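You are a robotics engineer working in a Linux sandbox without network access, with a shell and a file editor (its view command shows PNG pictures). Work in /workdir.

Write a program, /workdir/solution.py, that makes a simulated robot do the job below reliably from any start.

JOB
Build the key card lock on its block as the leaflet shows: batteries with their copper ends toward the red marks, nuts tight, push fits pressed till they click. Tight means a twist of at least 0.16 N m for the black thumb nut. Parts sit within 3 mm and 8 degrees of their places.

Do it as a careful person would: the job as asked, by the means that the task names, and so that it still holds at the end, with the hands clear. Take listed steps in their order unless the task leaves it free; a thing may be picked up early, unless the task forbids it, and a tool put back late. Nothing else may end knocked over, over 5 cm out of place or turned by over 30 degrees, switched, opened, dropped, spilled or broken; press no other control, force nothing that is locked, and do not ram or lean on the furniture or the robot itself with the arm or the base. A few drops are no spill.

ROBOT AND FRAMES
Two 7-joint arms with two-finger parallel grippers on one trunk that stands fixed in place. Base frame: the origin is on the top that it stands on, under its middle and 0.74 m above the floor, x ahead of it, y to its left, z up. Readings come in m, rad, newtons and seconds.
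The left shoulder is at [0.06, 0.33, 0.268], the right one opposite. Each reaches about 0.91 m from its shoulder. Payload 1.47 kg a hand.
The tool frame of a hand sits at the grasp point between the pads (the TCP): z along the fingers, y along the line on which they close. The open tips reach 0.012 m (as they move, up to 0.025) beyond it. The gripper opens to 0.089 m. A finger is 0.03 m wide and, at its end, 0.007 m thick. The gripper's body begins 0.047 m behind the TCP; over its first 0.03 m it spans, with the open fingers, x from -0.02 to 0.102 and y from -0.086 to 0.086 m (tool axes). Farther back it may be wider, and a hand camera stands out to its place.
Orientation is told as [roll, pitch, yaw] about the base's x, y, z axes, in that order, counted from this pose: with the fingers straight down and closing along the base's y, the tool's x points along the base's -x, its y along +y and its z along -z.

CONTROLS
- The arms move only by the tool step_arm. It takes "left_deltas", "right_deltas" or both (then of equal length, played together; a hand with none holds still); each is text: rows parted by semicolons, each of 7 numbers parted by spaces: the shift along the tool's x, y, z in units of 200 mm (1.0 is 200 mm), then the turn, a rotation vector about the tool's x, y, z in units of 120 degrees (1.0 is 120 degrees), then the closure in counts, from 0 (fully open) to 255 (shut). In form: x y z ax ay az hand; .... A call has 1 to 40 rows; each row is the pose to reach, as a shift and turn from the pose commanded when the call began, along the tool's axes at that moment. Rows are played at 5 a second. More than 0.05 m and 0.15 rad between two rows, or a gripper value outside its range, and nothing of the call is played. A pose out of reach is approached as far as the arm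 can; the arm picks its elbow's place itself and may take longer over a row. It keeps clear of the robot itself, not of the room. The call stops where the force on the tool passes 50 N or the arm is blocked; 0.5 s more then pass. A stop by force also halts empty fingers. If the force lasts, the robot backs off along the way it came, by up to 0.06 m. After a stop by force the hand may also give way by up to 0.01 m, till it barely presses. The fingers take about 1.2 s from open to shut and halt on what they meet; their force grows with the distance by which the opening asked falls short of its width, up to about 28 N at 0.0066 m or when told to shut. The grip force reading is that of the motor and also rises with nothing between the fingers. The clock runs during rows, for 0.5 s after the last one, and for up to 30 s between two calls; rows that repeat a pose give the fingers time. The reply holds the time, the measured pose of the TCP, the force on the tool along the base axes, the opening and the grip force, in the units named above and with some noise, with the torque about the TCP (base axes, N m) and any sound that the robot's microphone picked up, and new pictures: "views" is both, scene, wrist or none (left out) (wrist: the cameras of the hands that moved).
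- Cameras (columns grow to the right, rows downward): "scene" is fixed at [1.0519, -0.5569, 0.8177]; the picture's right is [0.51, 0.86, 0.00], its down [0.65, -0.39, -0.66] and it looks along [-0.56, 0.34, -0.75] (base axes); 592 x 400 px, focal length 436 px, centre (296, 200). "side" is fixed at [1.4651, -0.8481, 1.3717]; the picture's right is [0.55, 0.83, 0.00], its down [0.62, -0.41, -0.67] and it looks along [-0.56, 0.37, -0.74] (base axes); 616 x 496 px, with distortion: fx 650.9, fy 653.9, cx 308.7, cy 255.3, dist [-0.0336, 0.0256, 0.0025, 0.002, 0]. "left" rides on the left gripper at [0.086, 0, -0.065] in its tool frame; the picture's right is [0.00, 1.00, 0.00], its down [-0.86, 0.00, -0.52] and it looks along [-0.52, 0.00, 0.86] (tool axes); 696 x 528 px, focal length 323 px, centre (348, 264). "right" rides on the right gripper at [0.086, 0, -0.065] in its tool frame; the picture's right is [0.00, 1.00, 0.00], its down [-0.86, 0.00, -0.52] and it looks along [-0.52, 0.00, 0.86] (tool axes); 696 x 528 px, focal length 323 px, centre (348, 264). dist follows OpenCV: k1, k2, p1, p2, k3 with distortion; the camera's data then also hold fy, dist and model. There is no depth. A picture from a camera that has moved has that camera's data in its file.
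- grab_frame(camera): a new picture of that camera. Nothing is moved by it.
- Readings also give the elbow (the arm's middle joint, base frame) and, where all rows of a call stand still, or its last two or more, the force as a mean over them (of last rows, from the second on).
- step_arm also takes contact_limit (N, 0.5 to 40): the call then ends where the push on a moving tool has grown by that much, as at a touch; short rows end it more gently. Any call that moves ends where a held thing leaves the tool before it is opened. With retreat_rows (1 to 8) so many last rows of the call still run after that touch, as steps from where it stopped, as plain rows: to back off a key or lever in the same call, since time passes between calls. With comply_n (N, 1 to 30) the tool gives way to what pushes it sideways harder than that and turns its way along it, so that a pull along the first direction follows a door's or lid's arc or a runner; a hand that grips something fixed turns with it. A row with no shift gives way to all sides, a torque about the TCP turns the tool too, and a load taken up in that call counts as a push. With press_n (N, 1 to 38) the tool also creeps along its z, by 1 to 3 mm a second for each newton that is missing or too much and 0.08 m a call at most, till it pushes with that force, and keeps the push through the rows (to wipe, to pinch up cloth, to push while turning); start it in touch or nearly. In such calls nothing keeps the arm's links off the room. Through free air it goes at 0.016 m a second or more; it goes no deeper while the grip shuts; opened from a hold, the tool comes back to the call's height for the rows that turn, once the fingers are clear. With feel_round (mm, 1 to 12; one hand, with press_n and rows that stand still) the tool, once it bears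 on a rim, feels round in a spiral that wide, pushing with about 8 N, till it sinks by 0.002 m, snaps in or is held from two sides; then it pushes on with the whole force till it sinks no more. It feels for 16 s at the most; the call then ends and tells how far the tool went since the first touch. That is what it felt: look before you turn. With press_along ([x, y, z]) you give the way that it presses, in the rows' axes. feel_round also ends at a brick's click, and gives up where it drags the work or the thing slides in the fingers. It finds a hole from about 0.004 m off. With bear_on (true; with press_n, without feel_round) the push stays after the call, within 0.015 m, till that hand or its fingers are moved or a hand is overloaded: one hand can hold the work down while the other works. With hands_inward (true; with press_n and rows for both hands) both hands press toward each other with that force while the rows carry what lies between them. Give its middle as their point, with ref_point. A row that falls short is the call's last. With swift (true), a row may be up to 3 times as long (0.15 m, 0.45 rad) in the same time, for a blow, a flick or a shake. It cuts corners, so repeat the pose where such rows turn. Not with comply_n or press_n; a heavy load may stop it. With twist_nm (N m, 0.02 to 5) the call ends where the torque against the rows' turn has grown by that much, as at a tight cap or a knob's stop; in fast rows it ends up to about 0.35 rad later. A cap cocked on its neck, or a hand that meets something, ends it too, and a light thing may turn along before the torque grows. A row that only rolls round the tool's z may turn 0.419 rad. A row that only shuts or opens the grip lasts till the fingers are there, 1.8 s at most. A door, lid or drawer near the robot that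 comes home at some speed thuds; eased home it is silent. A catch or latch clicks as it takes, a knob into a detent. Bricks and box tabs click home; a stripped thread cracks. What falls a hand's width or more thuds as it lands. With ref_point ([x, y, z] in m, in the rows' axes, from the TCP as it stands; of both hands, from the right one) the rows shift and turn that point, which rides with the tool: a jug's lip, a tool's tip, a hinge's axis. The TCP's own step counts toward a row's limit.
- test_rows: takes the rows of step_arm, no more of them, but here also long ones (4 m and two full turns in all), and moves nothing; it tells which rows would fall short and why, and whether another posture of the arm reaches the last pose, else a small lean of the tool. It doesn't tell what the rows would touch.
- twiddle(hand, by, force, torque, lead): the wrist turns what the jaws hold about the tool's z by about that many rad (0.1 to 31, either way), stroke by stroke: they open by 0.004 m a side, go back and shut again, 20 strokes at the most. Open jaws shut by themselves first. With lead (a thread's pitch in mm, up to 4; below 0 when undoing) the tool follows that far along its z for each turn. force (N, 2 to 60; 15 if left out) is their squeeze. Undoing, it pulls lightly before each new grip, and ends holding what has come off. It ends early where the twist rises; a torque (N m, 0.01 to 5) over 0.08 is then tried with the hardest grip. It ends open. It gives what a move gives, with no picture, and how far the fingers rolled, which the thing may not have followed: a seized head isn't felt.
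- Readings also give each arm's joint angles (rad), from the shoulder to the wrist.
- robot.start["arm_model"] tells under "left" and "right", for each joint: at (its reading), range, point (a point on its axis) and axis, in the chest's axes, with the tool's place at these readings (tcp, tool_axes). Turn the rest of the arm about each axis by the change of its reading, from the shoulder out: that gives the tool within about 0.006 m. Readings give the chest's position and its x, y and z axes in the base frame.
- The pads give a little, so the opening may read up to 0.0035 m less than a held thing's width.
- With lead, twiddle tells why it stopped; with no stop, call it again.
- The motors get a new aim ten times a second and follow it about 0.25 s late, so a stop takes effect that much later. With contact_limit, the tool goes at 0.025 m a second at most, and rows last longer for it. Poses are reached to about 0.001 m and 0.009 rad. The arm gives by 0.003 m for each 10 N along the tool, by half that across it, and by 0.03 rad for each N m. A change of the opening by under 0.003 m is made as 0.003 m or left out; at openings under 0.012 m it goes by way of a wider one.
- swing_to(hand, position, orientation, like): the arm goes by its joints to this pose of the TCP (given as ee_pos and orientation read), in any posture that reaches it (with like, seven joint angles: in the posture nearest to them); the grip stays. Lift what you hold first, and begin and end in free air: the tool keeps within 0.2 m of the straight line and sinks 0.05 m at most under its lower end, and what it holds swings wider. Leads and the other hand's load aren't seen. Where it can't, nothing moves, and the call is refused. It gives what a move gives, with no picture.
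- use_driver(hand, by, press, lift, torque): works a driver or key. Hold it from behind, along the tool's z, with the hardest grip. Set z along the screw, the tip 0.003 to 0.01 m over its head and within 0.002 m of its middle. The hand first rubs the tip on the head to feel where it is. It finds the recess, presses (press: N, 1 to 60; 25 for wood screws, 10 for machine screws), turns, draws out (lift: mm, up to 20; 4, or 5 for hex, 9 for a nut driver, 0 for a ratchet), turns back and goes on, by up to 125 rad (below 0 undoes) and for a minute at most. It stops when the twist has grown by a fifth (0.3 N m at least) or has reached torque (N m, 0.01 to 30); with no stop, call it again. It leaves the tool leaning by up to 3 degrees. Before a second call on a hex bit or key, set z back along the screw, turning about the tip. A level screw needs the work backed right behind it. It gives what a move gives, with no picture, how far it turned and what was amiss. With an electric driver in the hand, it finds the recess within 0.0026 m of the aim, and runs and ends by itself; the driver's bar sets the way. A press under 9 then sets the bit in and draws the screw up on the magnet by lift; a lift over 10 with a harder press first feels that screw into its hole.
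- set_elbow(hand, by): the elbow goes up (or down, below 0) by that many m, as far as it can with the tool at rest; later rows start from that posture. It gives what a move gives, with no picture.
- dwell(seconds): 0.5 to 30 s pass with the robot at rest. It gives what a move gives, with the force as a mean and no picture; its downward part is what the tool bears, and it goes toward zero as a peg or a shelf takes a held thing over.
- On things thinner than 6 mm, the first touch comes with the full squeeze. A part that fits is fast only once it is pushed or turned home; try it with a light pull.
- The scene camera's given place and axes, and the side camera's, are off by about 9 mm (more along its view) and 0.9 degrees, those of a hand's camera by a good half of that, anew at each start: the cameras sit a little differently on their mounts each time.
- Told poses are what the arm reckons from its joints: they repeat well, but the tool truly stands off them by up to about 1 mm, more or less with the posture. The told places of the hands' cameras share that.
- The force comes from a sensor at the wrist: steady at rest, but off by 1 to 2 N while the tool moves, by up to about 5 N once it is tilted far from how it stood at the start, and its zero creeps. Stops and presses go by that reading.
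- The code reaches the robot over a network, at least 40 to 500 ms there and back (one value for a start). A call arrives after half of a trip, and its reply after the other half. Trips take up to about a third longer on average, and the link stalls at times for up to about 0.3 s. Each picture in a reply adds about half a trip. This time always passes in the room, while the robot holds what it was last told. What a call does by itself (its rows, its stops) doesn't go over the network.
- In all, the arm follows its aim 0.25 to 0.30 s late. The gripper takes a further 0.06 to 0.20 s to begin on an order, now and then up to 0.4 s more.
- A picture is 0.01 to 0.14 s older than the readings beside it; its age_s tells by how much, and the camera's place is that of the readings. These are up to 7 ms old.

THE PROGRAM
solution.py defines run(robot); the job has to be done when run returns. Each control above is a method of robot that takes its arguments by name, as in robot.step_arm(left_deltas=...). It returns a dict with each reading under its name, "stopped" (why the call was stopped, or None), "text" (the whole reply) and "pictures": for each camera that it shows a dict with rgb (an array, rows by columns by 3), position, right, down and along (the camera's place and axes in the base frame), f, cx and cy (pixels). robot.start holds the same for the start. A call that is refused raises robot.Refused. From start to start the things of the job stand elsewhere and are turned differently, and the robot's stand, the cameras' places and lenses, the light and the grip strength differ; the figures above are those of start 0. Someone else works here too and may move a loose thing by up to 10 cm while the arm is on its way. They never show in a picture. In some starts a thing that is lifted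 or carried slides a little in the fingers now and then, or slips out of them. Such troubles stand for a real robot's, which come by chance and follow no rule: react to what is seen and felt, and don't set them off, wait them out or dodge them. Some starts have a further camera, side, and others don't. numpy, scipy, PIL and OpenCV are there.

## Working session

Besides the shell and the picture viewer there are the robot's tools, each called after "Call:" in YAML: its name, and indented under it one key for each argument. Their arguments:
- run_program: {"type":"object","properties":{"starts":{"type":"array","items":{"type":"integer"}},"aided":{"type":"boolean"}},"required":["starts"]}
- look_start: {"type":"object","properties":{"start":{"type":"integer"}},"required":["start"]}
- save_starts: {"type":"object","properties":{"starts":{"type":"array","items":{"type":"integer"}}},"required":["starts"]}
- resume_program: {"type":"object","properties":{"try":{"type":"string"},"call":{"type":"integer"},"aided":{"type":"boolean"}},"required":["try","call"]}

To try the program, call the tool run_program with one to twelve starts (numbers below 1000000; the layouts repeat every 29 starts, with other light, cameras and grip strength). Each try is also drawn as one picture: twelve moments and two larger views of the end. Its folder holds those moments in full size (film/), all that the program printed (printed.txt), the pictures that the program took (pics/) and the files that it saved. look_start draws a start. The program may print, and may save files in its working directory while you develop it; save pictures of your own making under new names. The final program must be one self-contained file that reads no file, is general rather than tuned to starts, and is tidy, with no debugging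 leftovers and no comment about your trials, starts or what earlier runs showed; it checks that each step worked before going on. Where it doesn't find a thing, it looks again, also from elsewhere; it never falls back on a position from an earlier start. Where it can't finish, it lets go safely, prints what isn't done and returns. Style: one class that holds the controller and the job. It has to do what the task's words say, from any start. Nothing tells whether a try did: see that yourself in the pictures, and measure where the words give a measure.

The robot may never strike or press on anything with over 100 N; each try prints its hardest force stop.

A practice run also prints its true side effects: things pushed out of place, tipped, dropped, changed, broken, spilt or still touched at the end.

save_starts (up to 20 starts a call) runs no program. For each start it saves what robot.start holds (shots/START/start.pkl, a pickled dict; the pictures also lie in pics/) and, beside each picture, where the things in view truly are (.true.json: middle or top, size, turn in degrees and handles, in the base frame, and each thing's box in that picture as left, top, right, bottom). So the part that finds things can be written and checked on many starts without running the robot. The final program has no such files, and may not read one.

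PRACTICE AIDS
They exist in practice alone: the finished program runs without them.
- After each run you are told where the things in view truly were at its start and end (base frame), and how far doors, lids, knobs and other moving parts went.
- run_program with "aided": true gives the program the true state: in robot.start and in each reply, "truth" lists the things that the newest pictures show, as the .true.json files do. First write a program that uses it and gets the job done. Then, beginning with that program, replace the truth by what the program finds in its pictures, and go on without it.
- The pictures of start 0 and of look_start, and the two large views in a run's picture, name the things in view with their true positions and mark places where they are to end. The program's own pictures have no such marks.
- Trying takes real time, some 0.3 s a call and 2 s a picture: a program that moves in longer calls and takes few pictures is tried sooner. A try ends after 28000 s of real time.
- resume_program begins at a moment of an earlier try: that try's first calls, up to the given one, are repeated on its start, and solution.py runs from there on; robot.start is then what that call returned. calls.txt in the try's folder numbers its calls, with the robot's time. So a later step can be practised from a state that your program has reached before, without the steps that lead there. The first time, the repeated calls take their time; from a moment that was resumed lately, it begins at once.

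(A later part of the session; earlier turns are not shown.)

```bash
cd /workdir && cat dev/s4_arm.py dev/xdev.py dev/build.sh /tmp/x1.py dev/data.py
```

```text
# ---------------------------------------------------------------- the arms

STRETCHED = 0.40


def make_arm(start, hand):
    model, chest = start['arm_model'][hand], pose(start['chest position'], np.array(start['chest axes']).T)
    axes = np.array(model['axis']) @ chest[:3, :3].T
    tool = pose(model['tcp'], Rotation.from_matrix(np.array(model['tool_axes']).T).as_matrix())
    return SimpleNamespace(at=np.array(model['at']), limits=np.array(model['range']), tool=chest @ tool,
                           points=apply(chest, model['point']), axes=axes / np.linalg.norm(axes, axis=1)[:, None])


def forward(arm, joints):
    """The tool's pose, and the point and axis of each joint."""
    turn, shift, points, axes = np.eye(3), np.zeros(3), [], []
    for point, axis, change in zip(arm.points, arm.axes, joints - arm.at):
        points.append(turn @ point + shift)
        axes.append(turn @ axis)
        turn = turn @ rot(axis * change)
        shift = points[-1] - turn @ point
    return pose(shift, turn) @ arm.tool, np.array(points), np.array(axes)


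def posture(arm, tool):
    """Joint angles for this pose of the tool with the elbow straight up, or None if it is out of reach."""
    out = tool[:3, 3] - 0.247 * tool[:3, 2] - arm.points[0]
    if np.linalg.norm(out) > 0.79:
        return None
    joints = np.array([np.arctan2(out[1], out[0]) * arm.axes[0, 2], 0.3, 0, 1.7, 0, 1.1, 0])
    here, _, axes = forward(arm, joints)
    joints[6] = np.arctan2(np.cross(here[:3, 0], tool[:3, 0]) @ axes[6], here[:3, 0] @ tool[:3, 0])
    for _ in range(25):
        here, points, axes = forward(arm, joints)
        error = np.r_[tool[:3, 3] - here[:3, 3], 0.3 * rotvec(tool @ inv(here))]
        if np.linalg.norm(error) < 0.1 * MM:
            joints[6] = wrap(joints[6])
            return joints
        slopes = np.vstack([np.cross(axes, here[:3, 3] - points).T, 0.3 * axes.T]) * (1, 1, 0, 1, 1, 1, 1)
        step = slopes.T @ np.linalg.solve(slopes @ slopes.T + 1e-5 * np.eye(6), error)
        joints = joints + step * min(1.0, 0.5 / np.abs(step).max())
        joints[3] = max(joints[3], STRETCHED + 0.05)
    return None


def strain(arm, joints):
    """How awkward a posture is: 0 if it is easy, infinite if a joint is at its end.

    The last joint is never quite at its end, since the arm can swing its elbow aside to help it."""
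    if joints is None:
        return np.inf
    room = np.minimum(joints - arm.limits[:, 0], arm.limits[:, 1] - joints)
    if room[:6].min() < 0.12:
        return np.inf
    stretch, straight_wrist = max(0.0, 0.45 / (joints[3] - STRETCHED) - 0.7), max(0.0, 0.3 - abs(joints[5]))
    return stretch + straight_wrist + max(0.0, 0.6 - room.min()) + 8 * max(0.0, 0.15 - room[6])


def link_points(arm, joints):
    """Points along the middle of the arm's links beyond the shoulder; the links are about 0.05 thick round them."""
    tool, points, _ = forward(arm, joints)
    chain = [*points[[1, 3, 5, 6]], apply(tool, (0, 0, -0.16))]
    return np.vstack([np.linspace(a, b, 10) for a, b in zip(chain, chain[1:])])[5:]


def pointing(yaw, lean=0.0):
    """The tool's axes when it points down and then leans toward its camera."""
    return rot((0, 0, yaw)) @ DOWN @ rot((0, lean, 0))


def line(start, end, step=0.035, turn=0.12):
    distance, angle = gap(start, end)
    count = max(1, int(np.ceil(max(distance / step, angle / turn))))
    return [between(start, end, k / count) for k in range(1, count + 1)]


def way_up(tool):
    """The most upward direction in which the fingers can leave a thing that lies between them."""
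    up = np.array([0, 0, 1]) - tool[2, 1] * tool[:3, 1]
    return up / np.linalg.norm(up)


def grasp_axes(grip):
    """The ways in which the tool may be turned in a grip, in the part's frame."""
    if grip.spin is None:
        across, closings = np.roll(grip.closing, 1), [grip.closing, -grip.closing]
    else:
        across, closings = grip.spin, [rot(grip.spin * angle) @ grip.closing for angle in np.arange(0, 360, 15) * DEG]
    return [np.array([across, closing, np.cross(across, closing)]).T @ rot((0, angle, 0))
            for closing in closings for angle in np.arange(0, 360, 7.5) * DEG]


def best_hold(grip, axes, floors):
    """The tool's pose on a part that gives the pads the best hold above the floors, and how good that hold is.

    Each floor is the part's pose and the height that the fingertips have to keep there."""
    aside, depth = (grid.reshape(-1, 1) * MM for grid in np.meshgrid(np.arange(-12, 13), np.arange(0, 30, 0.25)))
    tips, patch = grip.centre + aside * axes[:, 0] + depth * axes[:, 2], grip.patch @ axes
    inside = np.minimum(0.015 - np.abs(patch[:, 0] - aside), depth - patch[:, 2])
    quality = np.clip(inside / 0.003, 0, 1).mean(1)
    for frame, height in floors:
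        dip = np.abs(frame[2, :3] @ axes[:, :2]) @ (0.015, grip.width / 2 + 0.012)
        quality[apply(frame, tips)[:, 2] - dip < height] = 0
    best = np.argmax(quality - 8 * np.abs(aside[:, 0]) - 2 * np.abs(depth[:, 0] - 0.009))
    return pose(tips[best] - axes[:, 2] * tip_reach(grip.width), axes), quality[best]


def squeezed(grip, in_hand):
    """A part's pose in the hand once the fingers have centred it and turned it flat against the pads."""
    if grip.spin is None:
        closing = in_hand[:3, :3] @ grip.closing
        turn = np.cross(closing, (0, np.sign(closing[1]), 0))
    else:
        axis = in_hand[:3, :3] @ grip.spin
        turn = np.cross(axis, axis * (1, 0, 1))
    centre = apply(in_hand, grip.centre)
    return pose(centre * (1, 0, 1), turn) @ pose(-centre) @ in_hand


# ================================================================ dev only
import pickle, os, time, functools
np.set_printoptions(precision=2, suppress=True, linewidth=200)
TRUE_NAMES = {'battery holder': 'holder', 'lock battery': 'battery', 'card reader module': 'reader', 'clutch motor': 'motor',
              'brass follower': 'follower', 'square spindle': 'spindle', 'lock cover': 'cover', 'black thumb nut': 'nut',
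              'privacy turn': 'turn', 'lever handle': 'lever'}
LOG = open('dev.txt', 'a', buffering=1)


def log(*a):
    print(*a, file=LOG)


class Spy:
    def __init__(s, robot, count=0):
        s.robot, s.count, s.start, s.truth = robot, count, robot.start, robot.start.get('truth')
        s.Refused = robot.Refused

    def __getattr__(s, name):
        def call(**kw):
            r = getattr(s.robot, name)(**kw)
            s.count += 1
            if r.get('truth'): s.truth = r['truth']
            open('log.txt', 'a').write(f'#### {s.count} {name} {str(kw)[-330:]}\n' + r['text'] + '\n')
            extra = [l for l in r['text'].split('\n') if l and not l.startswith(('left_', 'right_', 'chest', 'time_s', 'left joints', 'right joints', 'stops so far'))]
            if name != 'grab_frame' and extra:
                log(f'    [{s.count} {name}]', ' | '.join(extra).replace("the force on the tool changed by as much as was asked; the commanded pose now lies on the row's line, as far along as the tool got", 'TOUCH')[:420])
            return r
        return call


def things_of(truth):
    return truth['things'] if isinstance(truth, dict) else (truth or [])


def true_frame(t, shape):
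    f = flat(*t['centre'], t['yaw'] * DEG) @ pose(-shape.centre)
    f[2, 3] = MAT_TOP
    return f


def show(frame, ref=np.eye(4)):
    d = inv(ref) @ frame
    return '(%.2f %.2f %.2f | %.2f %.2f %.2f)' % (*d[:3, 3] / MM, *rotvec(d) / DEG)


def shape_name(shape):
    return 'block' if shape is BLOCK else next((k for k, v in SHAPES.items() if v is shape), None) or next(('rest_' + k for k, v in RESTS.items() if v is shape), 'other')


DEV = SimpleNamespace(d=None)
plain_fit = fit


def fit(views, shape, frame, others=(), sigmas=ON_TABLE, about=None, windows=(4, 2.5, 1.5, 1)):
    found = plain_fit(views, shape, frame, others, sigmas, about, windows)
    d = DEV.d
    import sys
    who = sys._getframe(1).f_code.co_name
    if who == 'judge': return found
    log(f'    {d.robot.count} {who} {shape_name(shape)} moved', show(found.frame, frame), 'share %.2f' % found.share, 'at', show(found.frame, d.block) if d.block is not None and shape is not BLOCK else show(found.frame))
    return found


class Dev(LockBuilder):
    def __init__(s, robot, state=None):
        DEV.d = s
        if state:
            vars(s).update(pickle.load(open(state, 'rb')))
            s.robot = Spy(robot, s.count)
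            for p in s.parts: p.shape, p.kind = SHAPES[p.name], KINDS[p.name]
            s.rests = [(RESTS[n], f) for n, f in s.rests]
            return
        super().__init__(Spy(robot))

    def from_truth(s):
        for t in things_of(s.robot.start['truth']):
            if t['name'] == 'lock test block':
                s.block = true_frame(t, BLOCK)
            elif t['name'] in TRUE_NAMES:
                n = TRUE_NAMES[t['name']]
                f = true_frame(t, SHAPES[n])
                s.parts.append(SimpleNamespace(name=n, shape=SHAPES[n], kind=KINDS[n], frame=f, seat=None, score=1))
                if n in RESTS: s.rests.append((RESTS[n], f))

    def look(s):
        import sys
        v = super().look(); who = sys._getframe(1).f_code.co_name
        bare = lambda p: {k: x for k, x in vars(p).items() if k not in ('shape', 'kind')}
        rec = dict(who=who, call=s.robot.count, hand=s.hand, camera=v.camera, told=v.told, f=v.f, centre=v.centre, tool=s.tool(), width=float(s.reading('gripper_width')),
                   block=s.block, truth=s.robot.truth, parts=[bare(p) for p in s.parts], held=s.held and bare(s.held), rests=[(shape_name(a)[5:], f) for a, f in s.rests], time=s.reply['time_s'])
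        pickle.dump(rec, open('views.pkl', 'ab'))
        cv2.imwrite(f'v{s.robot.count:03d}.png', np.clip(v.rgb, 0, 255).astype(np.uint8)[:, :, ::-1])
        if s.held: s.tell(s.held, 'HELD ' + who, s.tool())
        return v

    def audit(s):
        """true things that no believed part stands for"""
        for t in things_of(s.robot.truth):
            n = TRUE_NAMES.get(t['name'])
            if n and s.block is not None and not any(p.name == n and np.linalg.norm(np.array(t['centre']) - apply(p.frame, p.shape.centre)) < 0.006 for p in s.parts):
                log('    UNKNOWN', n, apply(inv(s.block), t['centre']) / MM, 'yaw %.0f' % (wrap(t['yaw'] * DEG - yaw_of(s.block)) / DEG), 'tilt', t['tilt'], 'size', t['size'])

    def survey(s, attempt=0):
        t = time.process_time(); super().survey(attempt)
        s.robot.grab_frame(camera='scene')
        log('SURVEY', attempt, '%.0f s cpu' % (time.process_time() - t), ' '.join('%s%.2f' % (p.name[:3], p.score) for p in s.loose())); s.audit()
        for p in s.loose():
            if attempt == 0 or not hasattr(p, 'told'): log('    found', p.name, show(p.frame, s.block)); p.told = 1

    def mount(s, name, seat):
        s.checkpoint(f'{s.robot.count}_{name}')
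        try:
            return super().mount(name, seat)
        except RuntimeError as e:
            log('TROUBLE', e, 'at call', s.robot.count, 'tool', show(s.tool(), s.block), 'q', s.reading('joint angles'))
            s.robot.grab_frame(camera='scene'); s.audit(); s.look(); s.audit()
            raise

    def measure_loose(s, part):
        f = part.frame; r = super().measure_loose(part)
        log('    loose moved', show(part.frame, f), r); s.tell(part); return r

    def note(s, reply, aim=None):
        q = s.reading('joint angles')
        super().note(reply, aim)
        import sys
        if sys._getframe(1).f_code.co_name == 'travel': log('    elbow', q, '->', s.reading('joint angles'))

    def checkpoint(s, name):
        s.count = s.robot.count
        st = {k: v for k, v in vars(s).items() if k != 'robot'}
        st['rests'] = [(shape_name(a)[5:], f) for a, f in s.rests]
        pickle.dump(st, open(f'cp_{name}.pkl', 'wb'))
        log(f'CHECKPOINT {name} call {s.count}')

    def tell(s, part, label='TRUE', axes=None):
        axes = s.block if axes is None else axes
        for t in things_of(s.robot.truth):
            if TRUE_NAMES.get(t['name']) == part.name and np.linalg.norm(np.array(t['centre']) - apply(part.frame, part.shape.centre)) < 0.016 + 0.03 * (part.name not in ('battery',)):
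                log('   ', label, part.name, 'off by', ((t['centre'] - apply(part.frame, part.shape.centre)) @ axes[:3, :3] / MM).round(1), 'yaw %.0f' % (wrap(t['yaw'] * DEG - yaw_of(part.frame)) / DEG), 'tilt', t['tilt'])

    def where(s, label):
        p = s.held
        at = show(p.frame, s.seat_now(p)) if p else 'tip ' + str(apply(inv(s.block) @ s.tool(), (0, 0, tip_reach(0))) / MM)
        log('   ', label, at, 'F', s.reading('force'), 'M', s.reading('moment'), 'w %.1f' % (s.reading('gripper_width') / MM))

    def plan(s, part, *a, **k):
        t = time.time(); p = super().plan(part, *a, **k)
        if p: log(f'PLAN {part.name} {p.hand} cost {p.cost:.2f} lean {slant((part.frame @ p.grasp)[:3, 2]) / DEG:.0f}/{slant((p.place @ p.grasp)[:3, 2]) / DEG:.0f} x-axis', (inv(s.block) @ p.place @ p.grasp)[:3, 0], 'tip', apply(p.grasp, (0, 0, tip_reach(p.grip.width))) / MM, '%.1f s' % (time.time() - t), 'at %.0f s' % s.reply['time_s'])
        else: log('PLAN none', part.name)
        return p

    def press(s, force, **k):
        r = super().press(force, **k); s.where(f'press {force}'); return r

    def move(s, target, step=0.03, **k):
        r = super().move(target, step, **k)
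        if not r: s.where('touch')
        return r

    def take(s, part, plan):
        super().take(part, plan); log('    taken w %.1f' % (s.reading('gripper_width') / MM), s.reading('grip_force'), 'q', s.reading('joint angles')); s.look()

    def measure_seated(s, part):
        r = super().measure_seated(part); s.tell(part); return r

    def calibrate_camera(s):
        super().calibrate_camera(); log('CAL', s.hand, show(s.arm.correction), 'block', show(s.block))

cd /workdir/dev; F="s1_geo.py s2_kit.py s3_vision.py s3b_find.py s4_arm.py s5_job.py"; cat $F "$@" > ../solution.py; cat $F > sol.py; python -c "import ast;ast.parse(open('../solution.py').read())"
def run(robot):
    import traceback
    try:
        d = Dev(robot); d.run(); log('END', d.reply['time_s'])
    except Exception:
        log(traceback.format_exc()); print('EXC')
import sys,os,json,glob,pickle,time
os.chdir('/tmp')
exec(open('/workdir/dev/sol.py').read()+open('/workdir/dev/xdev.py').read())
LOG=sys.stdout
fit=plain_fit
def records(run,name='fits'):
    f=open(run+f'/{name}.pkl','rb'); R=[]
    while True:
        try: R.append(pickle.load(f))
        except EOFError: return R
def view_from(png,r):
    return SimpleNamespace(rgb=cv2.imread(png)[:,:,::-1].astype(np.float32),f=r['f'],centre=r['centre'],told=r['told'],camera=r['camera'],slopes={},paints=None,hides=[(gripper_shape(round(r['width']/MM)),r['tool'])])
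# kit layout in the block frame as measured on start 0
KIT=[('holder',-285.5,-154.8,4),('battery',-245.3,-28.8,180),('battery',-245.8,-83.4,0),('battery',-330.5,-28,0),('battery',-330.7,-83.2,180),('reader',-139.5,-200.2,0),('motor',-60.3,-200.4,70),
 ('follower',244.6,-30.4,-20),('spindle',244.5,-115.5,0),('cover',-0.5,-117,0),('nut',24.6,-199.8,0),('nut',86.6,-200.1,0),('turn',154.5,-200.1,30),('lever',320.3,-35.5,0)]
def kit(block): return [(n,block@flat(x*MM,y*MM,0,a*DEG)) for n,x,y,a in KIT]
def survey(n,run='018'):
    out=[]
    for k in ('s0','s1','s2'):
        r=pickle.load(open(f'/workdir/runs/{run}_start{n}/k_{k}.pkl','rb')); out.append(view_from(f'/workdir/runs/{run}_start{n}/k_{k}.png',r))
    return out,r['block']
STARTS=[2,5,9,10,13,17,20,22,24,26]
def draw(view,scene,im=None,col=(0,255,255),z=1):
    im=cv2.resize(np.clip(view.rgb,0,255).astype(np.uint8),None,fx=z,fy=z,interpolation=cv2.INTER_CUBIC) if im is None else im
    for k,(s,f) in enumerate(scene):
        e=visible_edges(view,s,f,scene[:k]+scene[k+1:])
        for p in e.pixel:
            x,y=np.round((p+.5)*z-.5).astype(int); im[y,x]=col
    return im
def all_views(n,run='018'):
    """calibration + survey views, recalibrated together"""
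    p=f'/tmp/av_{run}_{n}.pkl'
    if os.path.exists(p): return pickle.load(open(p,'rb'))
    d=f'/workdir/runs/{run}_start{n}'
    views,B=survey(n,run); scene=[(SHAPES[a],f) for a,f in kit(B)]
    cal=[view_from(f"{d}/v{r['call']:03d}.png",r) for r in records(d) if r['who']=='calibrate_camera']
    C=inv(views[0].told)@views[0].camera
    for v in cal: v.camera=v.told@C
    m=[fit([v],BLOCK,seek(v,BLOCK,B,scene,.008,DEG),scene,FREE).matched[0] for v in cal+views]
    C2,B2=calibrate(m,B)
    for v in cal+views: v.camera=v.told@C2
    print(n,'old',show(C),show(B),'\n   new',show(C2),show(B2))
    print('   ',*[show(fit([v],BLOCK,B2,scene).frame,B2).replace(' 0.00 | ',' ').replace('-0.00 ','').replace('0.00 ','') for v in cal+views])
    pickle.dump((cal+views,B2),open(p,'wb')); return cal+views,B2
def eight_views(n):
    views,B=all_views(n); r=pickle.load(open(f'/workdir/runs/018_start{n}/k_block.pkl','rb')); v=view_from(f'/workdir/runs/018_start{n}/k_block.png',r)
    v.camera=v.told@inv(views[0].told)@views[0].camera
    for w in views: w.slopes={}; w.paints=None
    return views+[v],B
```

```bash
cd /workdir && ls runs | tail -20; cut -c1-260 runs/020_start3/dev.txt | grep -v "^    found" | tail -130
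```

```text
018_start22
018_start24
018_start26
018_start5
018_start9
019_start22
019_start24
019_start9
020_start1
020_start2
020_start20
020_start22
020_start24
020_start3
020_start4
020_start5
020_start6
020_start7
020_start8
020_start9
    elbow [-0.49  0.06  0.99  2.36 -0.07  0.75  0.92] -> [-0.49  0.06  0.99  2.36 -0.07  0.75  0.92]
    [15 set_elbow] right hand out of reach, approached as far as the arm can: row 1
    elbow [-0.13  0.97  0.89  1.21 -0.74  1.28 -0.48] -> [ 0.24  0.79  0.22  1.24 -0.18  1.13 -0.74]
    18 calibrate_camera block moved (-0.95 1.42 -3.46 | 0.10 -0.31 -0.08) share 0.77 at (556.96 -106.03 4.54 | 0.13 -0.30 9.53)
    18 calibrate_camera block moved (-2.33 0.69 -2.51 | -0.02 0.29 -0.10) share 0.78 at (553.23 -106.98 5.49 | -0.04 0.28 9.51)
    18 calibrate_camera block moved (-2.18 -1.11 -2.05 | -0.02 0.42 -0.04) share 0.73 at (552.42 -111.23 5.95 | -0.05 0.42 9.56)
    18 calibrate_camera block moved (2.58 -0.98 -1.69 | -0.42 -0.25 -0.09) share 0.76 at (557.09 -110.31 6.31 | -0.40 -0.28 9.51)
    18 calibrate_camera block moved (-0.23 0.45 -0.15 | -0.15 0.05 -0.35) share 0.77 at (554.99 -108.54 7.85 | -0.15 0.03 9.52)
    18 calibrate_camera block moved (0.11 -0.53 0.54 | -0.32 -0.19 -0.08) share 0.82 at (555.14 -109.00 8.54 | -0.30 -0.22 9.44)
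    18 calibrate_camera block moved (-0.57 -0.15 -0.21 | 0.17 0.05 0.04) share 0.73 at (554.50 -108.66 7.79 | 0.17 0.06 9.56)
    18 calibrate_camera block moved (0.48 -0.17 0.30 | -0.07 0.00 -0.01) share 0.77 at (554.57 -108.36 8.30 | -0.07 -0.01 9.51)
CAL right (0.45 0.06 -3.69 | 0.40 0.15 0.11) block (554.93 -108.50 8.00 | 0.00 0.00 9.52)
    [21 set_elbow] right hand out of reach, approached as far as the arm can: row 1
    elbow [-0.41 -1.05  0.94  2.54  0.44  1.48  1.67] -> [ 0.59 -0.56  0.17  2.57 -0.17  1.36  2.35]
SURVEY 0 75 s cpu cov1.53 hol1.45 lev0.99 bat1.57 bat1.51 bat1.51 bat1.46 rea1.11 mot1.38 fol1.48 nut1.76 nut1.74 tur1.46 spi1.19
CHECKPOINT 31_holder call 31
PLAN holder right cost 1.25 lean 8/8 x-axis [ 0.99  0.   -0.13] tip [-0.52  0.    7.03] 0.2 s at 66 s
    loose moved (-0.24 -0.17 0.00 | 0.00 0.00 -0.01) True
    TRUE holder off by [ 1.1 -0.3  0.1] yaw 0 tilt 0
    taken w 39.3 27.8 q [ 0.05 -0.35  0.06  2.92  0.    0.71 -0.14]
    HELD take holder off by [ 0.8 -0.   0. ] yaw -1 tilt 0
    HELD line_up holder off by [ 0.4  0.7 -0.1] yaw -0 tilt 0
    40 measure_held holder moved (-0.87 -0.00 0.11 | -0.00 0.36 0.00) share 0.65 at (-77.42 -0.21 60.20 | 0.00 0.30 -0.09)
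    40 measure_block block moved (-0.06 0.07 -0.08 | -0.02 0.00 0.02) share 0.86 at (554.86 -108.44 7.92 | -0.02 0.00 9.54)
    [43 step_arm] stopped in row 6 (right hand): TOUCH
    touch (-0.45 -0.01 1.16 | -0.21 0.01 -0.08) F [-0.5 -0.1  0. ] M [ 0.03 -0.01 -0.01] w 39.3
    press 12 (-0.65 0.00 0.79 | 0.02 0.35 0.17) F [-0.5 -0.2 11. ] M [0.07 0.   0.  ] w 39.3
    [45 step_arm] heard: snap
    press 21 (-1.13 -0.03 -0.11 | 0.02 0.47 0.12) F [-2.5 -1.6 22.1] M [-0.03 -0.02  0.02] w 39.3
    press 1 (-1.19 -0.08 -0.11 | -0.10 0.41 0.19) F [ 1.4 -0.7  1.9] M [-0.01 -0.01  0.01] w 39.3
    50 measure_block block moved (0.40 -0.15 -0.07 | -0.01 -0.03 -0.01) share 0.87 at (555.28 -108.53 7.93 | -0.01 -0.03 9.53)
    50 measure_seated holder moved (-0.59 -0.03 -0.00 | -0.00 0.00 -0.15) share 0.87 at (-77.79 -0.03 43.70 | -0.00 0.00 -0.15)
    TRUE holder off by [ 0.5  0.4 -0.5] yaw -0 tilt 0
CHECKPOINT 50_battery call 50
PLAN battery right cost 1.88 lean 0/0 x-axis [1. 0. 0.] tip [ 0.   -0.    2.75] 0.3 s at 101 s
    loose moved (-0.72 0.15 0.00 | 0.00 0.00 0.04) True
    TRUE battery off by [-0.2 -0.4  0. ] yaw 0 tilt 15
    taken w 13.5 27.5 q [ 0.43 -0.22  0.11  2.85  0.05  0.51 -2.81]
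    HELD take battery off by [ 0.2 -0.5 -0.3] yaw -0 tilt 15
    HELD line_up battery off by [0.6 0.8 0.3] yaw 0 tilt 15
    59 measure_held battery moved (-0.66 0.00 0.00 | -0.00 -0.28 0.00) share 0.49 at (-106.62 -8.41 71.42 | -0.05 -0.26 0.19)
    59 measure_block block moved (-0.17 0.01 -0.17 | -0.02 -0.01 -0.00) share 0.92 at (555.11 -108.55 7.83 | -0.02 -0.01 9.53)
    [62 step_arm] stopped in row 7 (right hand): TOUCH
    touch (0.59 -0.02 5.78 | 0.02 -0.11 0.19) F [0.4 0.3 0. ] M [ 0.03 -0.05 -0.03] w 13.5
    [66 step_arm] stopped in row 6 (right hand): TOUCH
    touch tip [-105.59   -9.04   66.22] F [ 0.  -0.1 -0.2] M [ 0.02  0.01 -0.01] w 0.0
    [67 step_arm] heard: snap
    press 12 tip [-105.03   -8.7    60.32] F [-2.5 -2.  13.4] M [-0.01  0.07 -0.01] w 0.0
    press 1 tip [-108.4    -9.58   60.72] F [ 0.1 -0.3  0.8] M [-0.02  0.01 -0.01] w 0.0
    71 measure_block block moved (0.05 -0.12 0.04 | -0.01 -0.02 -0.02) share 0.89 at (555.17 -108.66 8.04 | -0.01 -0.02 9.51)
    71 measure_seated battery moved (0.07 0.23 -0.00 | -0.00 -0.00 0.11) share 0.86 at (-105.88 -8.82 47.40 | 0.00 -0.00 0.11)
    TRUE battery off by [ 0.7 -0.3 -0.4] yaw 0 tilt 13
CHECKPOINT 71_battery call 71
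PLAN battery right cost 1.02 lean 0/0 x-axis [1. 0. 0.] tip [ 0.  -0.   2.5] 0.3 s at 144 s
    loose moved (0.02 -0.45 0.00 | 0.00 0.00 0.08) True
    TRUE battery off by [ 0.2  0.2 -0. ] yaw 0 tilt 15
    taken w 13.5 27.7 q [ 0.08 -0.28  0.31  2.89  0.18  0.52  0.06]
    HELD take battery off by [ 0.6 -0.1  0.3] yaw 0 tilt 13
    HELD line_up battery off by [-0.2 -0.2 -0.3] yaw 0 tilt 14
    80 measure_held battery moved (-1.37 -0.00 0.00 | -0.00 0.09 0.00) share 0.46 at (-49.39 -8.76 71.66 | -0.22 -0.23 0.26)
    80 measure_block block moved (0.07 0.10 0.04 | -0.02 -0.01 0.03) share 0.84 at (555.22 -108.55 8.04 | -0.02 -0.01 9.54)
    [83 step_arm] stopped in row 8 (right hand): TOUCH
    touch (-0.24 0.46 5.07 | 0.02 0.07 0.24) F [ 0.5 -0.3 -0.9] M [0.   0.01 0.  ] w 13.5
    [87 step_arm] stopped in row 6 (right hand): TOUCH
    touch tip [-48.96  -8.44  65.71] F [-0.2  0.1  0.5] M [0.01 0.01 0.01] w 0.0
    [88 step_arm] heard: snap
    press 12 tip [-48.36  -8.32  60.31] F [-3.9 -1.9 13.1] M [-0.05  0.16  0.  ] w 0.0
    press 1 tip [-50.58  -9.35  60.91] F [ 0.  -0.2  0.7] M [ 0.02  0.   -0.01] w 0.0
    92 measure_block block moved (-0.17 -0.10 -0.19 | -0.01 -0.01 0.00) share 0.82 at (555.07 -108.68 7.81 | -0.01 -0.01 9.54)
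    92 measure_seated battery moved (-0.34 0.00 -0.00 | 0.00 -0.00 0.26) share 0.83 at (-49.19 -9.05 47.40 | 0.00 -0.00 0.26)
    TRUE battery off by [ 0.8 -0.4 -0.2] yaw 0 tilt 17
CHECKPOINT 92_battery call 92
PLAN battery right cost 1.53 lean 8/7 x-axis [ 0.99  0.   -0.13] tip [-5.35 -0.    4.68] 0.2 s at 177 s
    loose moved (-0.27 -0.34 0.00 | 0.00 0.00 0.37) True
    TRUE battery off by [ 0.3 -0.1 -0. ] yaw 0 tilt 15
    taken w 13.5 27.8 q [ 0.3  -0.48  0.41  2.99  0.37  0.75  0.21]
    HELD take battery off by [-0.1  0.6  0.2] yaw -0 tilt 15
    HELD line_up battery off by [ 0.6 -0.  -0.4] yaw -0 tilt 15
    101 measure_held battery moved (-0.23 0.00 0.03 | -0.00 -0.17 -0.00) share 0.60 at (-105.97 9.15 70.95 | 0.01 -0.16 -0.05)
    101 measure_block block moved (0.35 0.44 -0.24 | -0.02 -0.00 0.01) share 0.91 at (555.35 -108.19 7.76 | -0.02 -0.01 9.54)
    [104 step_arm] stopped in row 5 (right hand): TOUCH
    touch (0.31 0.15 7.49 | 0.02 -0.17 -0.06) F [-0.2  0.5 -0.3] M [ 0.01 -0.01  0.01] w 13.5
    [108 step_arm] stopped in row 5 (right hand): TOUCH
    touch tip [-106.11    8.8    66.5 ] F [ 0.1  0.  -0.1] M [ 0.01  0.01 -0.01] w 0.0
    [109 step_arm] heard: snap
    press 12 tip [-105.12    8.99   60.5 ] F [-2.2 -2.1 12.6] M [-0.05  0.1   0.01] w 0.0
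    press 1 tip [-107.61    8.17   60.8 ] F [0.5 0.3 0.4] M [-0.01  0.   -0.01] w 0.0
    113 measure_block block moved (-0.30 -0.33 -0.12 | -0.00 -0.03 -0.03) share 0.82 at (555.10 -108.56 7.88 | -0.00 -0.03 9.51)
    113 measure_seated battery moved (0.11 0.26 0.00 | -0.00 0.00 0.08) share 0.82 at (-105.84 9.31 47.40 | 0.00 -0.00 0.08)
    TRUE battery off by [ 0.7 -0.3 -0.2] yaw -1 tilt 17
CHECKPOINT 113_battery call 113
PLAN battery left cost 3.47 lean 0/0 x-axis [ 1.  0. -0.] tip [ 0.   -0.    2.75] 0.3 s at 211 s
    [115 step_arm] left hand out of reach, approached as far as the arm can: row 24 (row 24: joint 7 at its end (1 is at the shoulder); short by 0.03 m and 0.052 rad)
    [116 set_elbow] left hand out of reach, approached as far as the arm can: row 1
    elbow [-1.86 -1.33  1.08  1.17  1.52  2.11  3.06] -> [-1.86 -1.33  1.08  1.17  1.52  2.11  3.06]
TROUBLE the arm did not arrive at call 116 tool (8.00 91.61 285.72 | -25.82 -178.08 0.27) q [-1.86 -1.33  1.08  1.17  1.52  2.11  3.06]
    [120 step_arm] left hand out of reach, approached as far as the arm can: row 1 (row 1: joint 7 at its end (1 is at the shoulder); short by 0.005 m and 0.0 rad)
    [123 set_elbow] left hand out of reach, approached as far as the arm can: row 1
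    elbow [-1.97 -1.58  1.2   0.94  1.81  1.85 -2.81] -> [-2.35 -0.92  2.94  1.01  0.17  1.22 -2.47]
    [126 set_elbow] left hand out of reach, approached as far as the arm can: row 1
    elbow [-1.61 -0.7   2.32  1.63  0.57  1.06 -0.98] -> [-2.17 -0.53  3.03  1.66  0.07  0.95 -0.67]
    [129 set_elbow] left hand out of reach, approached as far as the arm can: row 1
    elbow [-2.14 -1.    2.49  0.99  0.56  1.3   0.51] -> [-2.37 -0.91  2.96  1.02  0.15  1.22  0.68]
    [132 set_elbow] left hand out of reach, approached as far as the arm can: row 1
    elbow [-1.66 -0.67  2.38  1.64  0.52  1.05  2.2 ] -> [-1.92 -0.56  2.72  1.65  0.27  0.98  2.35]
    133 calibrate_camera block moved (-0.05 -0.28 -0.55 | -0.55 0.08 0.08) share 0.69 at (553.85 -113.85 7.33 | -0.56 -0.00 9.59)
    133 calibrate_camera block moved (0.15 -0.89 0.39 | -0.56 -0.42 -0.56) share 0.66 at (560.40 -110.67 8.27 | -0.52 -0.50 9.46)
    133 calibrate_camera block moved (-0.55 0.71 -0.39 | 0.10 -0.04 0.01) share 0.79 at (556.95 -104.21 7.49 | 0.10 -0.06 9.52)
    133 calibrate_camera block moved (-0.05 -0.79 -0.99 | 0.41 0.21 -0.31) share 0.57 at (550.19 -106.85 6.89 | 0.40 0.21 9.72)
    133 calibrate_camera block moved (0.10 0.01 -0.14 | -0.13 -0.04 0.04) share 0.71 at (555.34 -108.89 7.74 | -0.13 -0.08 9.56)
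    133 calibrate_camera block moved (0.27 -0.18 0.00 | -0.32 -0.05 -0.07) share 0.65 at (555.50 -109.09 7.88 | -0.32 -0.10 9.45)
    133 calibrate_camera block moved (0.36 0.00 0.14 | -0.26 0.12 0.00) share 0.80 at (555.35 -109.11 8.02 | -0.27 0.07 9.51)
    133 calibrate_camera block moved (-0.00 -0.37 0.19 | 0.16 -0.17 -0.19) share 0.58 at (555.13 -108.58 8.07 | 0.17 -0.19 9.67)
CAL left (3.68 1.54 0.60 | -0.10 0.31 0.24) block (555.32 -108.85 7.88 | -0.00 -0.03 9.51)
    [135 set_elbow] left hand out of reach, approached as far as the arm can: row 1
    elbow [-2.37 -0.87  2.69  1.18  0.58  0.59 -0.35] -> [-2.44 -0.84  2.8   1.19  0.45  0.56 -0.29]
    [138 set_elbow] left hand out of reach, approached as far as the arm can: row 1
    elbow [-2.27 -0.86  2.62  1.    0.44  1.01 -0.11] -> [-2.37 -0.83  2.81  1.01  0.26  0.99 -0.04]
    [141 set_elbow] left hand out of reach, approached as far as the arm can: row 1
    elbow [-1.95 -0.53  2.56  1.57  0.29  0.79  0.03] -> [-2.21 -0.47  2.89  1.58  0.06  0.76  0.17]
    [144 set_elbow] left hand out of reach, approached as far as the arm can: row 1
    elbow [-1.73 -0.28  2.58  1.89  0.04  0.69  0.34] -> [-1.73 -0.28  2.58  1.89  0.04  0.69  0.33]
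    [147 set_elbow] left hand out of reach, approached as far as the arm can: row 1
    elbow [-1.42 -0.11  2.52  2.07 -0.19  0.7   0.7 ] -> [-1.43 -0.11  2.52  2.07 -0.19  0.7   0.7 ]
    [149 step_arm] left hand out of reach, approached as far as the arm can: row 4 (row 4: the arm would meet the other arm; short by 0.006 m and 0.0 rad)
    [150 set_elbow] left hand out of reach, approached as far as the arm can: row 1
    elbow [-1.21 -0.04  2.54  2.12 -0.33  0.77  1.03] -> [-1.21 -0.04  2.54  2.12 -0.33  0.77  1.02]
    [155 set_elbow] left hand out of reach, approached as far as the arm can: row 1
    elbow [-2.77  0.88  2.24  1.88 -0.68  1.83  1.05] -> [-3.02  0.67  2.27  1.91 -0.5   1.68  0.87]
END 307.9
```

```bash
cd /workdir && cut -c1-240 runs/020_start20/dev.txt | grep -v "^    found" | awk '/PLAN reader/{f=1} f' | head -50; free -m; nproc
```

```text
PLAN reader right cost 0.00 lean 0/0 x-axis [-1.  0. -0.] tip [ 3.    0.   12.85] 0.0 s at 299 s
    loose moved (-0.04 -0.32 0.00 | 0.00 0.00 -0.02) True
    TRUE reader off by [-1.   0.6 -0.4] yaw 0 tilt 0
    taken w 20.8 25.2 q [-0.16  0.77  0.25  1.42 -0.21  0.98  1.61]
    HELD take reader off by [-27.3  -0.2   4. ] yaw -1 tilt 13
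    [141 step_arm] stopped in row 11 (right hand): the held thing left the tool; the commanded pose is now the measured one
TROUBLE the reader slipped out at call 141 tool (9.23 -5.17 105.53 | 1.30 179.98 -2.34) q [-0.05  0.1   0.36  2.3  -0.06  0.73  1.84]
    UNKNOWN reader [ 17.52 -25.51  50.83] yaw -9 tilt 17 size [0.036, 0.042, 0.019]
    UNKNOWN reader [ 17.52 -25.51  50.83] yaw -9 tilt 17 size [0.036, 0.042, 0.019]
SURVEY 1 5 s cpu cov1.44 lev0.99 mot0.97 fol1.11 nut1.57 nut1.54 tur1.26 spi1.01
    UNKNOWN reader [ 17.52 -25.51  50.83] yaw -9 tilt 17 size [0.036, 0.042, 0.019]
CHECKPOINT 158_reader call 158
TROUBLE the reader is not to be seen at call 158 tool (-246.90 -14.84 209.67 | 33.49 -156.93 5.87) q [-0.1  -0.09 -0.05  2.25 -0.39  0.8   1.14]
    UNKNOWN reader [ 17.52 -25.51  50.83] yaw -9 tilt 17 size [0.036, 0.042, 0.019]
    UNKNOWN reader [ 17.52 -25.51  50.83] yaw -9 tilt 17 size [0.036, 0.042, 0.019]
SURVEY 2 5 s cpu cov1.44 lev0.99 mot0.97 fol1.11 nut1.57 nut1.54 tur1.26 spi0.57
    UNKNOWN spindle [ 245.61 -115.11   24.88] yaw 0 tilt 0 size [0.017, 0.017, 0.051]
    UNKNOWN reader [ 17.52 -25.51  50.83] yaw -9 tilt 17 size [0.036, 0.042, 0.019]
CHECKPOINT 173_reader call 173
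TROUBLE the reader is not to be seen at call 173 tool (334.69 -112.54 209.19 | 73.72 -144.01 13.28) q [ 0.71  0.79  0.28  0.99 -0.56  1.36  1.54]
    UNKNOWN spindle [ 245.61 -115.11   24.88] yaw 0 tilt 0 size [0.017, 0.017, 0.051]
    UNKNOWN reader [ 17.52 -25.51  50.83] yaw -9 tilt 17 size [0.036, 0.042, 0.019]
    UNKNOWN spindle [ 245.61 -115.11   24.88] yaw 0 tilt 0 size [0.017, 0.017, 0.051]
    UNKNOWN reader [ 17.52 -25.51  50.83] yaw -9 tilt 17 size [0.036, 0.042, 0.019]
SURVEY 3 6 s cpu cov1.44 lev0.99 mot0.97 fol1.11 nut1.57 nut1.54 tur1.26 spi0.57
    UNKNOWN spindle [ 245.61 -115.11   24.88] yaw 0 tilt 0 size [0.017, 0.017, 0.051]
    UNKNOWN reader [ 17.52 -25.51  50.83] yaw -9 tilt 17 size [0.036, 0.042, 0.019]
CHECKPOINT 190_reader call 190
TROUBLE the reader is not to be seen at call 190 tool (-265.36 -52.96 210.37 | 73.59 -143.87 13.06) q [-0.05 -0.02 -0.18  2.21 -0.18  0.62  0.42]
    UNKNOWN spindle [ 245.61 -115.11   24.88] yaw 0 tilt 0 size [0.017, 0.017, 0.051]
    UNKNOWN reader [ 17.52 -25.51  50.83] yaw -9 tilt 17 size [0.036, 0.042, 0.019]
    UNKNOWN spindle [ 245.61 -115.11   24.88] yaw 0 tilt 0 size [0.017, 0.017, 0.051]
    UNKNOWN reader [ 17.52 -25.51  50.83] yaw -9 tilt 17 size [0.036, 0.042, 0.019]
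SURVEY 4 4 s cpu cov1.44 lev0.99 mot0.97 fol1.11 nut1.57 nut1.54 tur1.26 spi0.57
    UNKNOWN spindle [ 245.61 -115.11   24.88] yaw 0 tilt 0 size [0.017, 0.017, 0.051]
    UNKNOWN reader [ 17.52 -25.51  50.83] yaw -9 tilt 17 size [0.036, 0.042, 0.019]
CHECKPOINT 205_reader call 205
TROUBLE the reader is not to be seen at call 205 tool (334.92 7.96 209.80 | 73.58 -143.80 13.27) q [ 0.57  0.48  0.55  1.53 -0.63  1.27  1.81]
    UNKNOWN spindle [ 245.61 -115.11   24.88] yaw 0 tilt 0 size [0.017, 0.017, 0.051]
    UNKNOWN reader [ 17.52 -25.51  50.83] yaw -9 tilt 17 size [0.036, 0.042, 0.019]
    UNKNOWN spindle [ 245.61 -115.11   24.88] yaw 0 tilt 0 size [0.017, 0.017, 0.051]
    UNKNOWN reader [ 17.52 -25.51  50.83] yaw -9 tilt 17 size [0.036, 0.042, 0.019]
SURVEY 5 5 s cpu cov1.44 lev0.99 mot0.97 fol1.11 nut1.57 nut1.54 tur1.26 spi0.57
    UNKNOWN spindle [ 245.61 -115.11   24.88] yaw 0 tilt 0 size [0.017, 0.017, 0.051]
    UNKNOWN reader [ 17.52 -25.51  50.83] yaw -9 tilt 17 size [0.036, 0.042, 0.019]
CHECKPOINT 222_reader call 222
TROUBLE the reader is not to be seen at call 222 tool (-265.48 -112.35 209.07 | 73.66 -143.98 13.06) q [-0.37  0.16  0.18  1.99 -0.23  0.67  0.49]
    UNKNOWN spindle [ 245.61 -115.11   24.88] yaw 0 tilt 0 size [0.017, 0.017, 0.051]
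    UNKNOWN reader [ 17.52 -25.51  50.83] yaw -9 tilt 17 size [0.036, 0.042, 0.019]
    UNKNOWN spindle [ 245.61 -115.11   24.88] yaw 0 tilt 0 size [0.017, 0.017, 0.051]
               total        used        free      shared  buff/cache   available
Mem:            3984         275        3802          13          60        3708
Swap:              0           0           0
2
```

```bash
cd /workdir/runs/020_start20 && ls | head -80 | tr '\n' ' '; grep -n "^####" log.txt | sed -n '130,143p' | cut -c1-250; cat printed.txt | head; cat /workdir/dev/sheet.py
```

```text
calls.txt cp_111_battery.pkl cp_133_reader.pkl cp_158_reader.pkl cp_173_reader.pkl cp_190_reader.pkl cp_205_reader.pkl cp_222_reader.pkl cp_27_holder.pkl cp_46_battery.pkl cp_69_battery.pkl cp_90_battery.pkl dev.txt film.png log.txt printed.txt solution.py v008.png v010.png v012.png v014.png v016.png v018.png v020.png v022.png v024.png v026.png v029.png v034.png v036.png v046.png v048.png v053.png v055.png v069.png v071.png v076.png v078.png v090.png v092.png v097.png v099.png v111.png v113.png v118.png v121.png v133.png v135.png v140.png v143.png v147.png v149.png v151.png v153.png v155.png v157.png v160.png v164.png v166.png v168.png v170.png v172.png v175.png v179.png v181.png v183.png v185.png v187.png v189.png v192.png v196.png v198.png v200.png v202.png v204.png v207.png v211.png v213.png v215.png v217.png 2186:#### 130 step_arm 000 0.000000 0.000000 255; 0.000000 0.000000 0.000000 0.000000 0.000000 0.000000 255; 0.000000 0.000000 0.000000 0.000000 0.000000 0.000000 255; 0.000000 0.000000 0.000000 0.000000 0.000000 0.000000 255; 0.000000 0.000000 0.000
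2209:#### 131 step_arm {'right_deltas': '-0.000625 0.000250 -0.124998 0.000000 0.000000 0.000000 255; -0.000625 0.000250 -0.124998 0.000000 0.000000 0.000000 255'}
2230:#### 132 step_arm {'right_deltas': '-0.000375 0.000150 -0.074999 0.000000 0.000000 0.000000 83; -0.000375 0.000150 -0.074999 0.000000 0.000000 0.000000 83; -0.000375 0.000150 -0.074999 0.000000 0.000000 0.000000 83; -0.000375 0.000150 -0.074999 
2253:#### 133 grab_frame {'camera': 'right'}
2255:#### 134 step_arm 0378 -0.000635 140; 0.252983 -0.758734 0.068846 -0.000133 0.000460 -0.000751 140; 0.310098 -0.863036 0.107240 -0.000165 0.000544 -0.000864 140; 0.370544 -0.959067 0.152270 -0.000200 0.000629 -0.000972 140; 0.433869 -1.046230 0.
2276:#### 135 grab_frame {'camera': 'right'}
2278:#### 136 step_arm {'right_deltas': '-0.000775 -0.001613 0.104893 0.000319 -0.000318 -0.000171 140; -0.000775 -0.001613 0.104893 0.000319 -0.000318 -0.000171 140'}
2299:#### 137 step_arm {'right_deltas': '-0.000595 -0.000029 0.124358 0.000239 -0.000239 -0.000223 140; -0.000595 -0.000029 0.124358 0.000239 -0.000239 -0.000223 140', 'contact_limit': 6}
2320:#### 138 step_arm {'right_deltas': '0.000000 0.000000 0.000000 0.000000 0.000000 0.000000 226; 0.000000 0.000000 0.000000 0.000000 0.000000 0.000000 226; 0.000000 0.000000 0.000000 0.000000 0.000000 0.000000 226'}
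2343:#### 139 step_arm {'right_deltas': '0.000032 0.000000 -0.036667 0.000000 0.000000 0.000000 226; 0.000064 0.000000 -0.073333 0.000000 0.000000 0.000000 226; 0.000096 0.000000 -0.110000 0.000000 0.000000 0.000000 226; 0.000096 0.000000 -0.110000 0
2364:#### 140 grab_frame {'camera': 'right'}
2366:#### 141 step_arm .000318 0.000137 226; -0.566556 0.601201 -0.225973 -0.000026 0.000371 0.000152 226; -0.634719 0.728814 -0.222103 -0.000018 0.000419 0.000163 226; -0.694012 0.862062 -0.212972 -0.000008 0.000463 0.000170 226; -0.744106 1.000019 
2388:#### 142 grab_frame {'camera': 'scene'}
2390:#### 143 grab_frame {'camera': 'right'}
Looking again, since the reader slipped out.
Looking again, since the reader is not to be seen.
Looking again, since the reader is not to be seen.
Looking again, since the reader is not to be seen.
Looking again, since the reader is not to be seen.
Looking again, since the reader is not to be seen.
Giving up, since the reader would not go on. Not done: reader, motor, follower, spindle, cover, nut, nut, turn, lever
import cv2,numpy as np,sys,os
run=sys.argv[1]; names=sys.argv[2:]
cols=2 if len(names)<=4 else 3
z=0.8 if cols==2 else 0.55
ims=[]
for n in names:
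    f=f'/workdir/runs/{run}/{n}.jpg'
    im=cv2.imread(f) if os.path.exists(f) else np.zeros((600,900,3),np.uint8)
    im=cv2.resize(im,None,fx=z,fy=z,interpolation=cv2.INTER_AREA); cv2.putText(im,n,(4,16),0,0.55,(0,255,0),1); ims.append(im)
while len(ims)%cols: ims.append(ims[0]*0)
cv2.imwrite('/tmp/m.png',np.vstack([np.hstack(ims[i:i+cols]) for i in range(0,len(ims),cols)]))
```

```bash
cd /workdir/runs && for s in 1 2 4; do echo == $s; ls 020_start$s | head -30 | tr '\n' ' '; tail -5 020_start$s/dev.txt | cut -c1-200; tail -3 020_start$s/calls.txt | cut -c1-200; cat 020_start$s/printed.txt; done; ls -la --time-style=full-iso 020_start1 020_start3 020_start8 020_start20 | grep -E "v0(03|05|29|31|30).png|dev.txt|printed|^020"
```

```text
== 1
calls.txt dev.txt film.png log.txt printed.txt solution.py v008.png v010.png v013.png v016.png v018.png v022.png v024.png v026.png v028.png v030.png views.pkl     18 calibrate_camera block moved (0.22 -0.47 0.50 | -0.39 -0.11 -0.07) share 0.79 at (525.74 -96.34 8.50 | -0.38 -0.14 9.36)
    18 calibrate_camera block moved (-0.33 -0.08 -0.15 | 0.27 0.14 0.03) share 0.74 at (525.12 -96.07 7.85 | 0.26 0.17 9.46)
    18 calibrate_camera block moved (0.19 -0.32 0.30 | 0.03 0.04 -0.02) share 0.76 at (524.77 -96.01 8.30 | 0.02 0.05 9.41)
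CAL right (-5.49 4.63 -3.41 | -0.37 0.52 0.14) block (525.43 -95.94 8.00 | 0.00 0.00 9.44)
    elbow [-0.4  -1.23  0.94  2.57  0.52  1.6   1.62] -> [ 0.5  -0.66  0.32  2.61 -0.07  1.4   2.32]
28 73.7 s grab_frame
29 77.3 s step_arm
30 77.6 s grab_frame
== 2
calls.txt dev.txt film.png log.txt printed.txt solution.py v008.png v010.png v013.png v016.png v019.png v023.png v026.png v028.png v030.png v033.png views.pkl     elbow [-0.65 -1.44  0.94  2.62  0.61  1.65  1.29] -> [-0.08 -0.9   0.63  2.67  0.15  1.38  1.85]
    [25 set_elbow] right hand out of reach, approached as far as the arm can: row 1
    elbow [-0.43 -0.34  0.77  2.34 -0.1   1.16  1.92] -> [-0.21 -0.29  0.57  2.34 -0.19  1.17  1.99]
    [32 set_elbow] right hand out of reach, approached as far as the arm can: row 1
    elbow [-0.39  0.89  0.72  1.04 -0.64  1.05  0.26] -> [-0.21  0.79  0.34  1.07 -0.29  0.97  0.12]
31 78.1 s step_arm
32 79.5 s set_elbow
33 79.6 s grab_frame
== 4
dev.txt log.txt printed.txt solution.py v008.png v010.png v013.png v016.png v018.png v022.png v024.png v026.png v028.png v030.png views.pkl     18 calibrate_camera block moved (-0.66 -0.18 -0.32 | 0.16 0.20 0.06) share 0.71 at (557.91 -106.03 7.68 | 0.15 0.21 6.73)
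    18 calibrate_camera block moved (0.43 -0.06 0.14 | -0.05 0.05 -0.03) share 0.78 at (557.96 -105.69 8.14 | -0.05 0.05 6.64)
CAL right (4.01 -2.33 0.40 | -0.20 0.43 -0.17) block (558.44 -105.86 8.00 | 0.00 0.00 6.67)
    [21 set_elbow] right hand out of reach, approached as far as the arm can: row 1
    elbow [-0.46 -1.08  1.    2.5   0.49  1.51  1.68] -> [ 0.47 -0.52  0.32  2.53 -0.11  1.35  2.33]
020_start1:
-rw-r--r--  1 agent agent    1757 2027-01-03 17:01:51.661469229 +0000 dev.txt
-rw-r--r--  1 agent agent       0 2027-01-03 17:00:02.187274990 +0000 printed.txt
-rw-r--r--  1 agent agent  548042 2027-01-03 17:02:15.093470085 +0000 v030.png
020_start20:
-rw-r--r--  1 agent agent   14600 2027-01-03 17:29:11.541529165 +0000 dev.txt
-rw-r--r--  1 agent agent     418 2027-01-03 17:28:49.881528373 +0000 printed.txt
-rw-r--r--  1 agent agent  487511 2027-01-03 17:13:08.061493951 +0000 v029.png
020_start3:
-rw-r--r--  1 agent agent   12783 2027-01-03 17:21:58.069513322 +0000 dev.txt
-rw-r--r--  1 agent agent     168 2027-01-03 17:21:36.077512518 +0000 printed.txt
-rw-r--r--  1 agent agent  430614 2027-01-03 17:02:30.413470645 +0000 v030.png
020_start8:
-rw-r--r--  1 agent agent   15926 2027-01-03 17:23:20.553516337 +0000 dev.txt
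-rw-r--r--  1 agent agent     294 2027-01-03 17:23:20.553516337 +0000 printed.txt
-rw-r--r--  1 agent agent  481317 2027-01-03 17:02:20.509470283 +0000 v029.png
-rw-r--r--  1 agent agent  489724 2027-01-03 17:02:25.773470475 +0000 v031.pngtail: cannot open '020_start4/calls.txt' for reading: No such file or directory
```

```bash
cd /workdir/runs/020_start20 && python -c "
import cv2,numpy as np
ims=[cv2.imread(f'v{k}.png') for k in ('135','140','143')]
ims=[cv2.resize(i[180:480,170:530],None,fx=1.5,fy=1.5,interpolation=cv2.INTER_CUBIC) for i in ims]
cv2.imwrite('/tmp/m.png',np.hstack(ims))"; sed -n '2299,2388p' log.txt | grep -v "^left\|^chest" | cut -c1-200
```

```text
#### 137 step_arm {'right_deltas': '-0.000595 -0.000029 0.124358 0.000239 -0.000239 -0.000223 140; -0.000595 -0.000029 0.124358 0.000239 -0.000239 -0.000223 140', 'contact_limit': 6}
time_s: 307.9
right_ee_pos: [0.6988, -0.3181, 0.046]
right_orientation: [0.0, 0.002, 1.672]
right_force: [0.0, 0.5, -0.2]
right_moment: [-0.08, -0.01, 0.01]
right_gripper_width: 0.0403
right_grip_force: 0.2
right_joint angles: [-0.164, 0.799, 0.248, 1.436, -0.223, 0.935, 1.614]
right_elbow: [0.3039, -0.3569, 0.4359]
right joints allow a turn about the tool's z of: [1.92, -5.061]
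#### 138 step_arm {'right_deltas': '0.000000 0.000000 0.000000 0.000000 0.000000 0.000000 226; 0.000000 0.000000 0.000000 0.000000 0.000000 0.000000 226; 0.000000 0.000000 0.000000 0.000000 0.000000 0
time_s: 310.5
right_ee_pos: [0.6989, -0.3181, 0.0463]
right_orientation: [0.0, 0.002, 1.672]
right_force: [0.1, 0.4, 0.1]
right_mean force: [0.04, 0.44, -0.13]
right_moment: [-0.08, -0.02, 0.0]
right_gripper_width: 0.0208
right_grip_force: 25.7
right_joint angles: [-0.164, 0.799, 0.248, 1.435, -0.222, 0.935, 1.614]
right_elbow: [0.3039, -0.3569, 0.4359]
right joints allow a turn about the tool's z of: [1.92, -5.061]
#### 139 step_arm {'right_deltas': '0.000032 0.000000 -0.036667 0.000000 0.000000 0.000000 226; 0.000064 0.000000 -0.073333 0.000000 0.000000 0.000000 226; 0.000096 0.000000 -0.110000 0.000000 0.00000
time_s: 312.2
right_ee_pos: [0.6993, -0.3183, 0.068]
right_orientation: [0.0, 0.002, 1.672]
right_force: [-0.2, 0.4, 0.0]
right_moment: [-0.07, -0.03, 0.0]
right_gripper_width: 0.0208
right_grip_force: 25.2
right_joint angles: [-0.164, 0.766, 0.251, 1.424, -0.211, 0.977, 1.607]
right_elbow: [0.2988, -0.356, 0.4439]
right joints allow a turn about the tool's z of: [1.92, -5.061]
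#### 140 grab_frame {'camera': 'right'}
taken
#### 141 step_arm .000318 0.000137 226; -0.566556 0.601201 -0.225973 -0.000026 0.000371 0.000152 226; -0.634719 0.728814 -0.222103 -0.000018 0.000419 0.000163 226; -0.694012 0.862062 -0.212972 -0.0000
time_s: 316.7
right_ee_pos: [0.4906, -0.1943, 0.1137]
right_orientation: [-0.026, 0.0, 1.658]
right_force: [-0.7, 0.4, -1.2]
right_moment: [-0.08, -0.09, 0.02]
right_gripper_width: 0.0048
right_grip_force: 0.1
right_joint angles: [-0.047, 0.096, 0.358, 2.299, -0.059, 0.731, 1.836]
right_elbow: [0.1381, -0.3149, 0.555]
right joints allow a turn about the tool's z of: [1.222, -4.887]
stopped in row 11 (right hand): the held thing left the tool; the commanded pose is now the measured one
#### 142 grab_frame {'camera': 'scene'}
```

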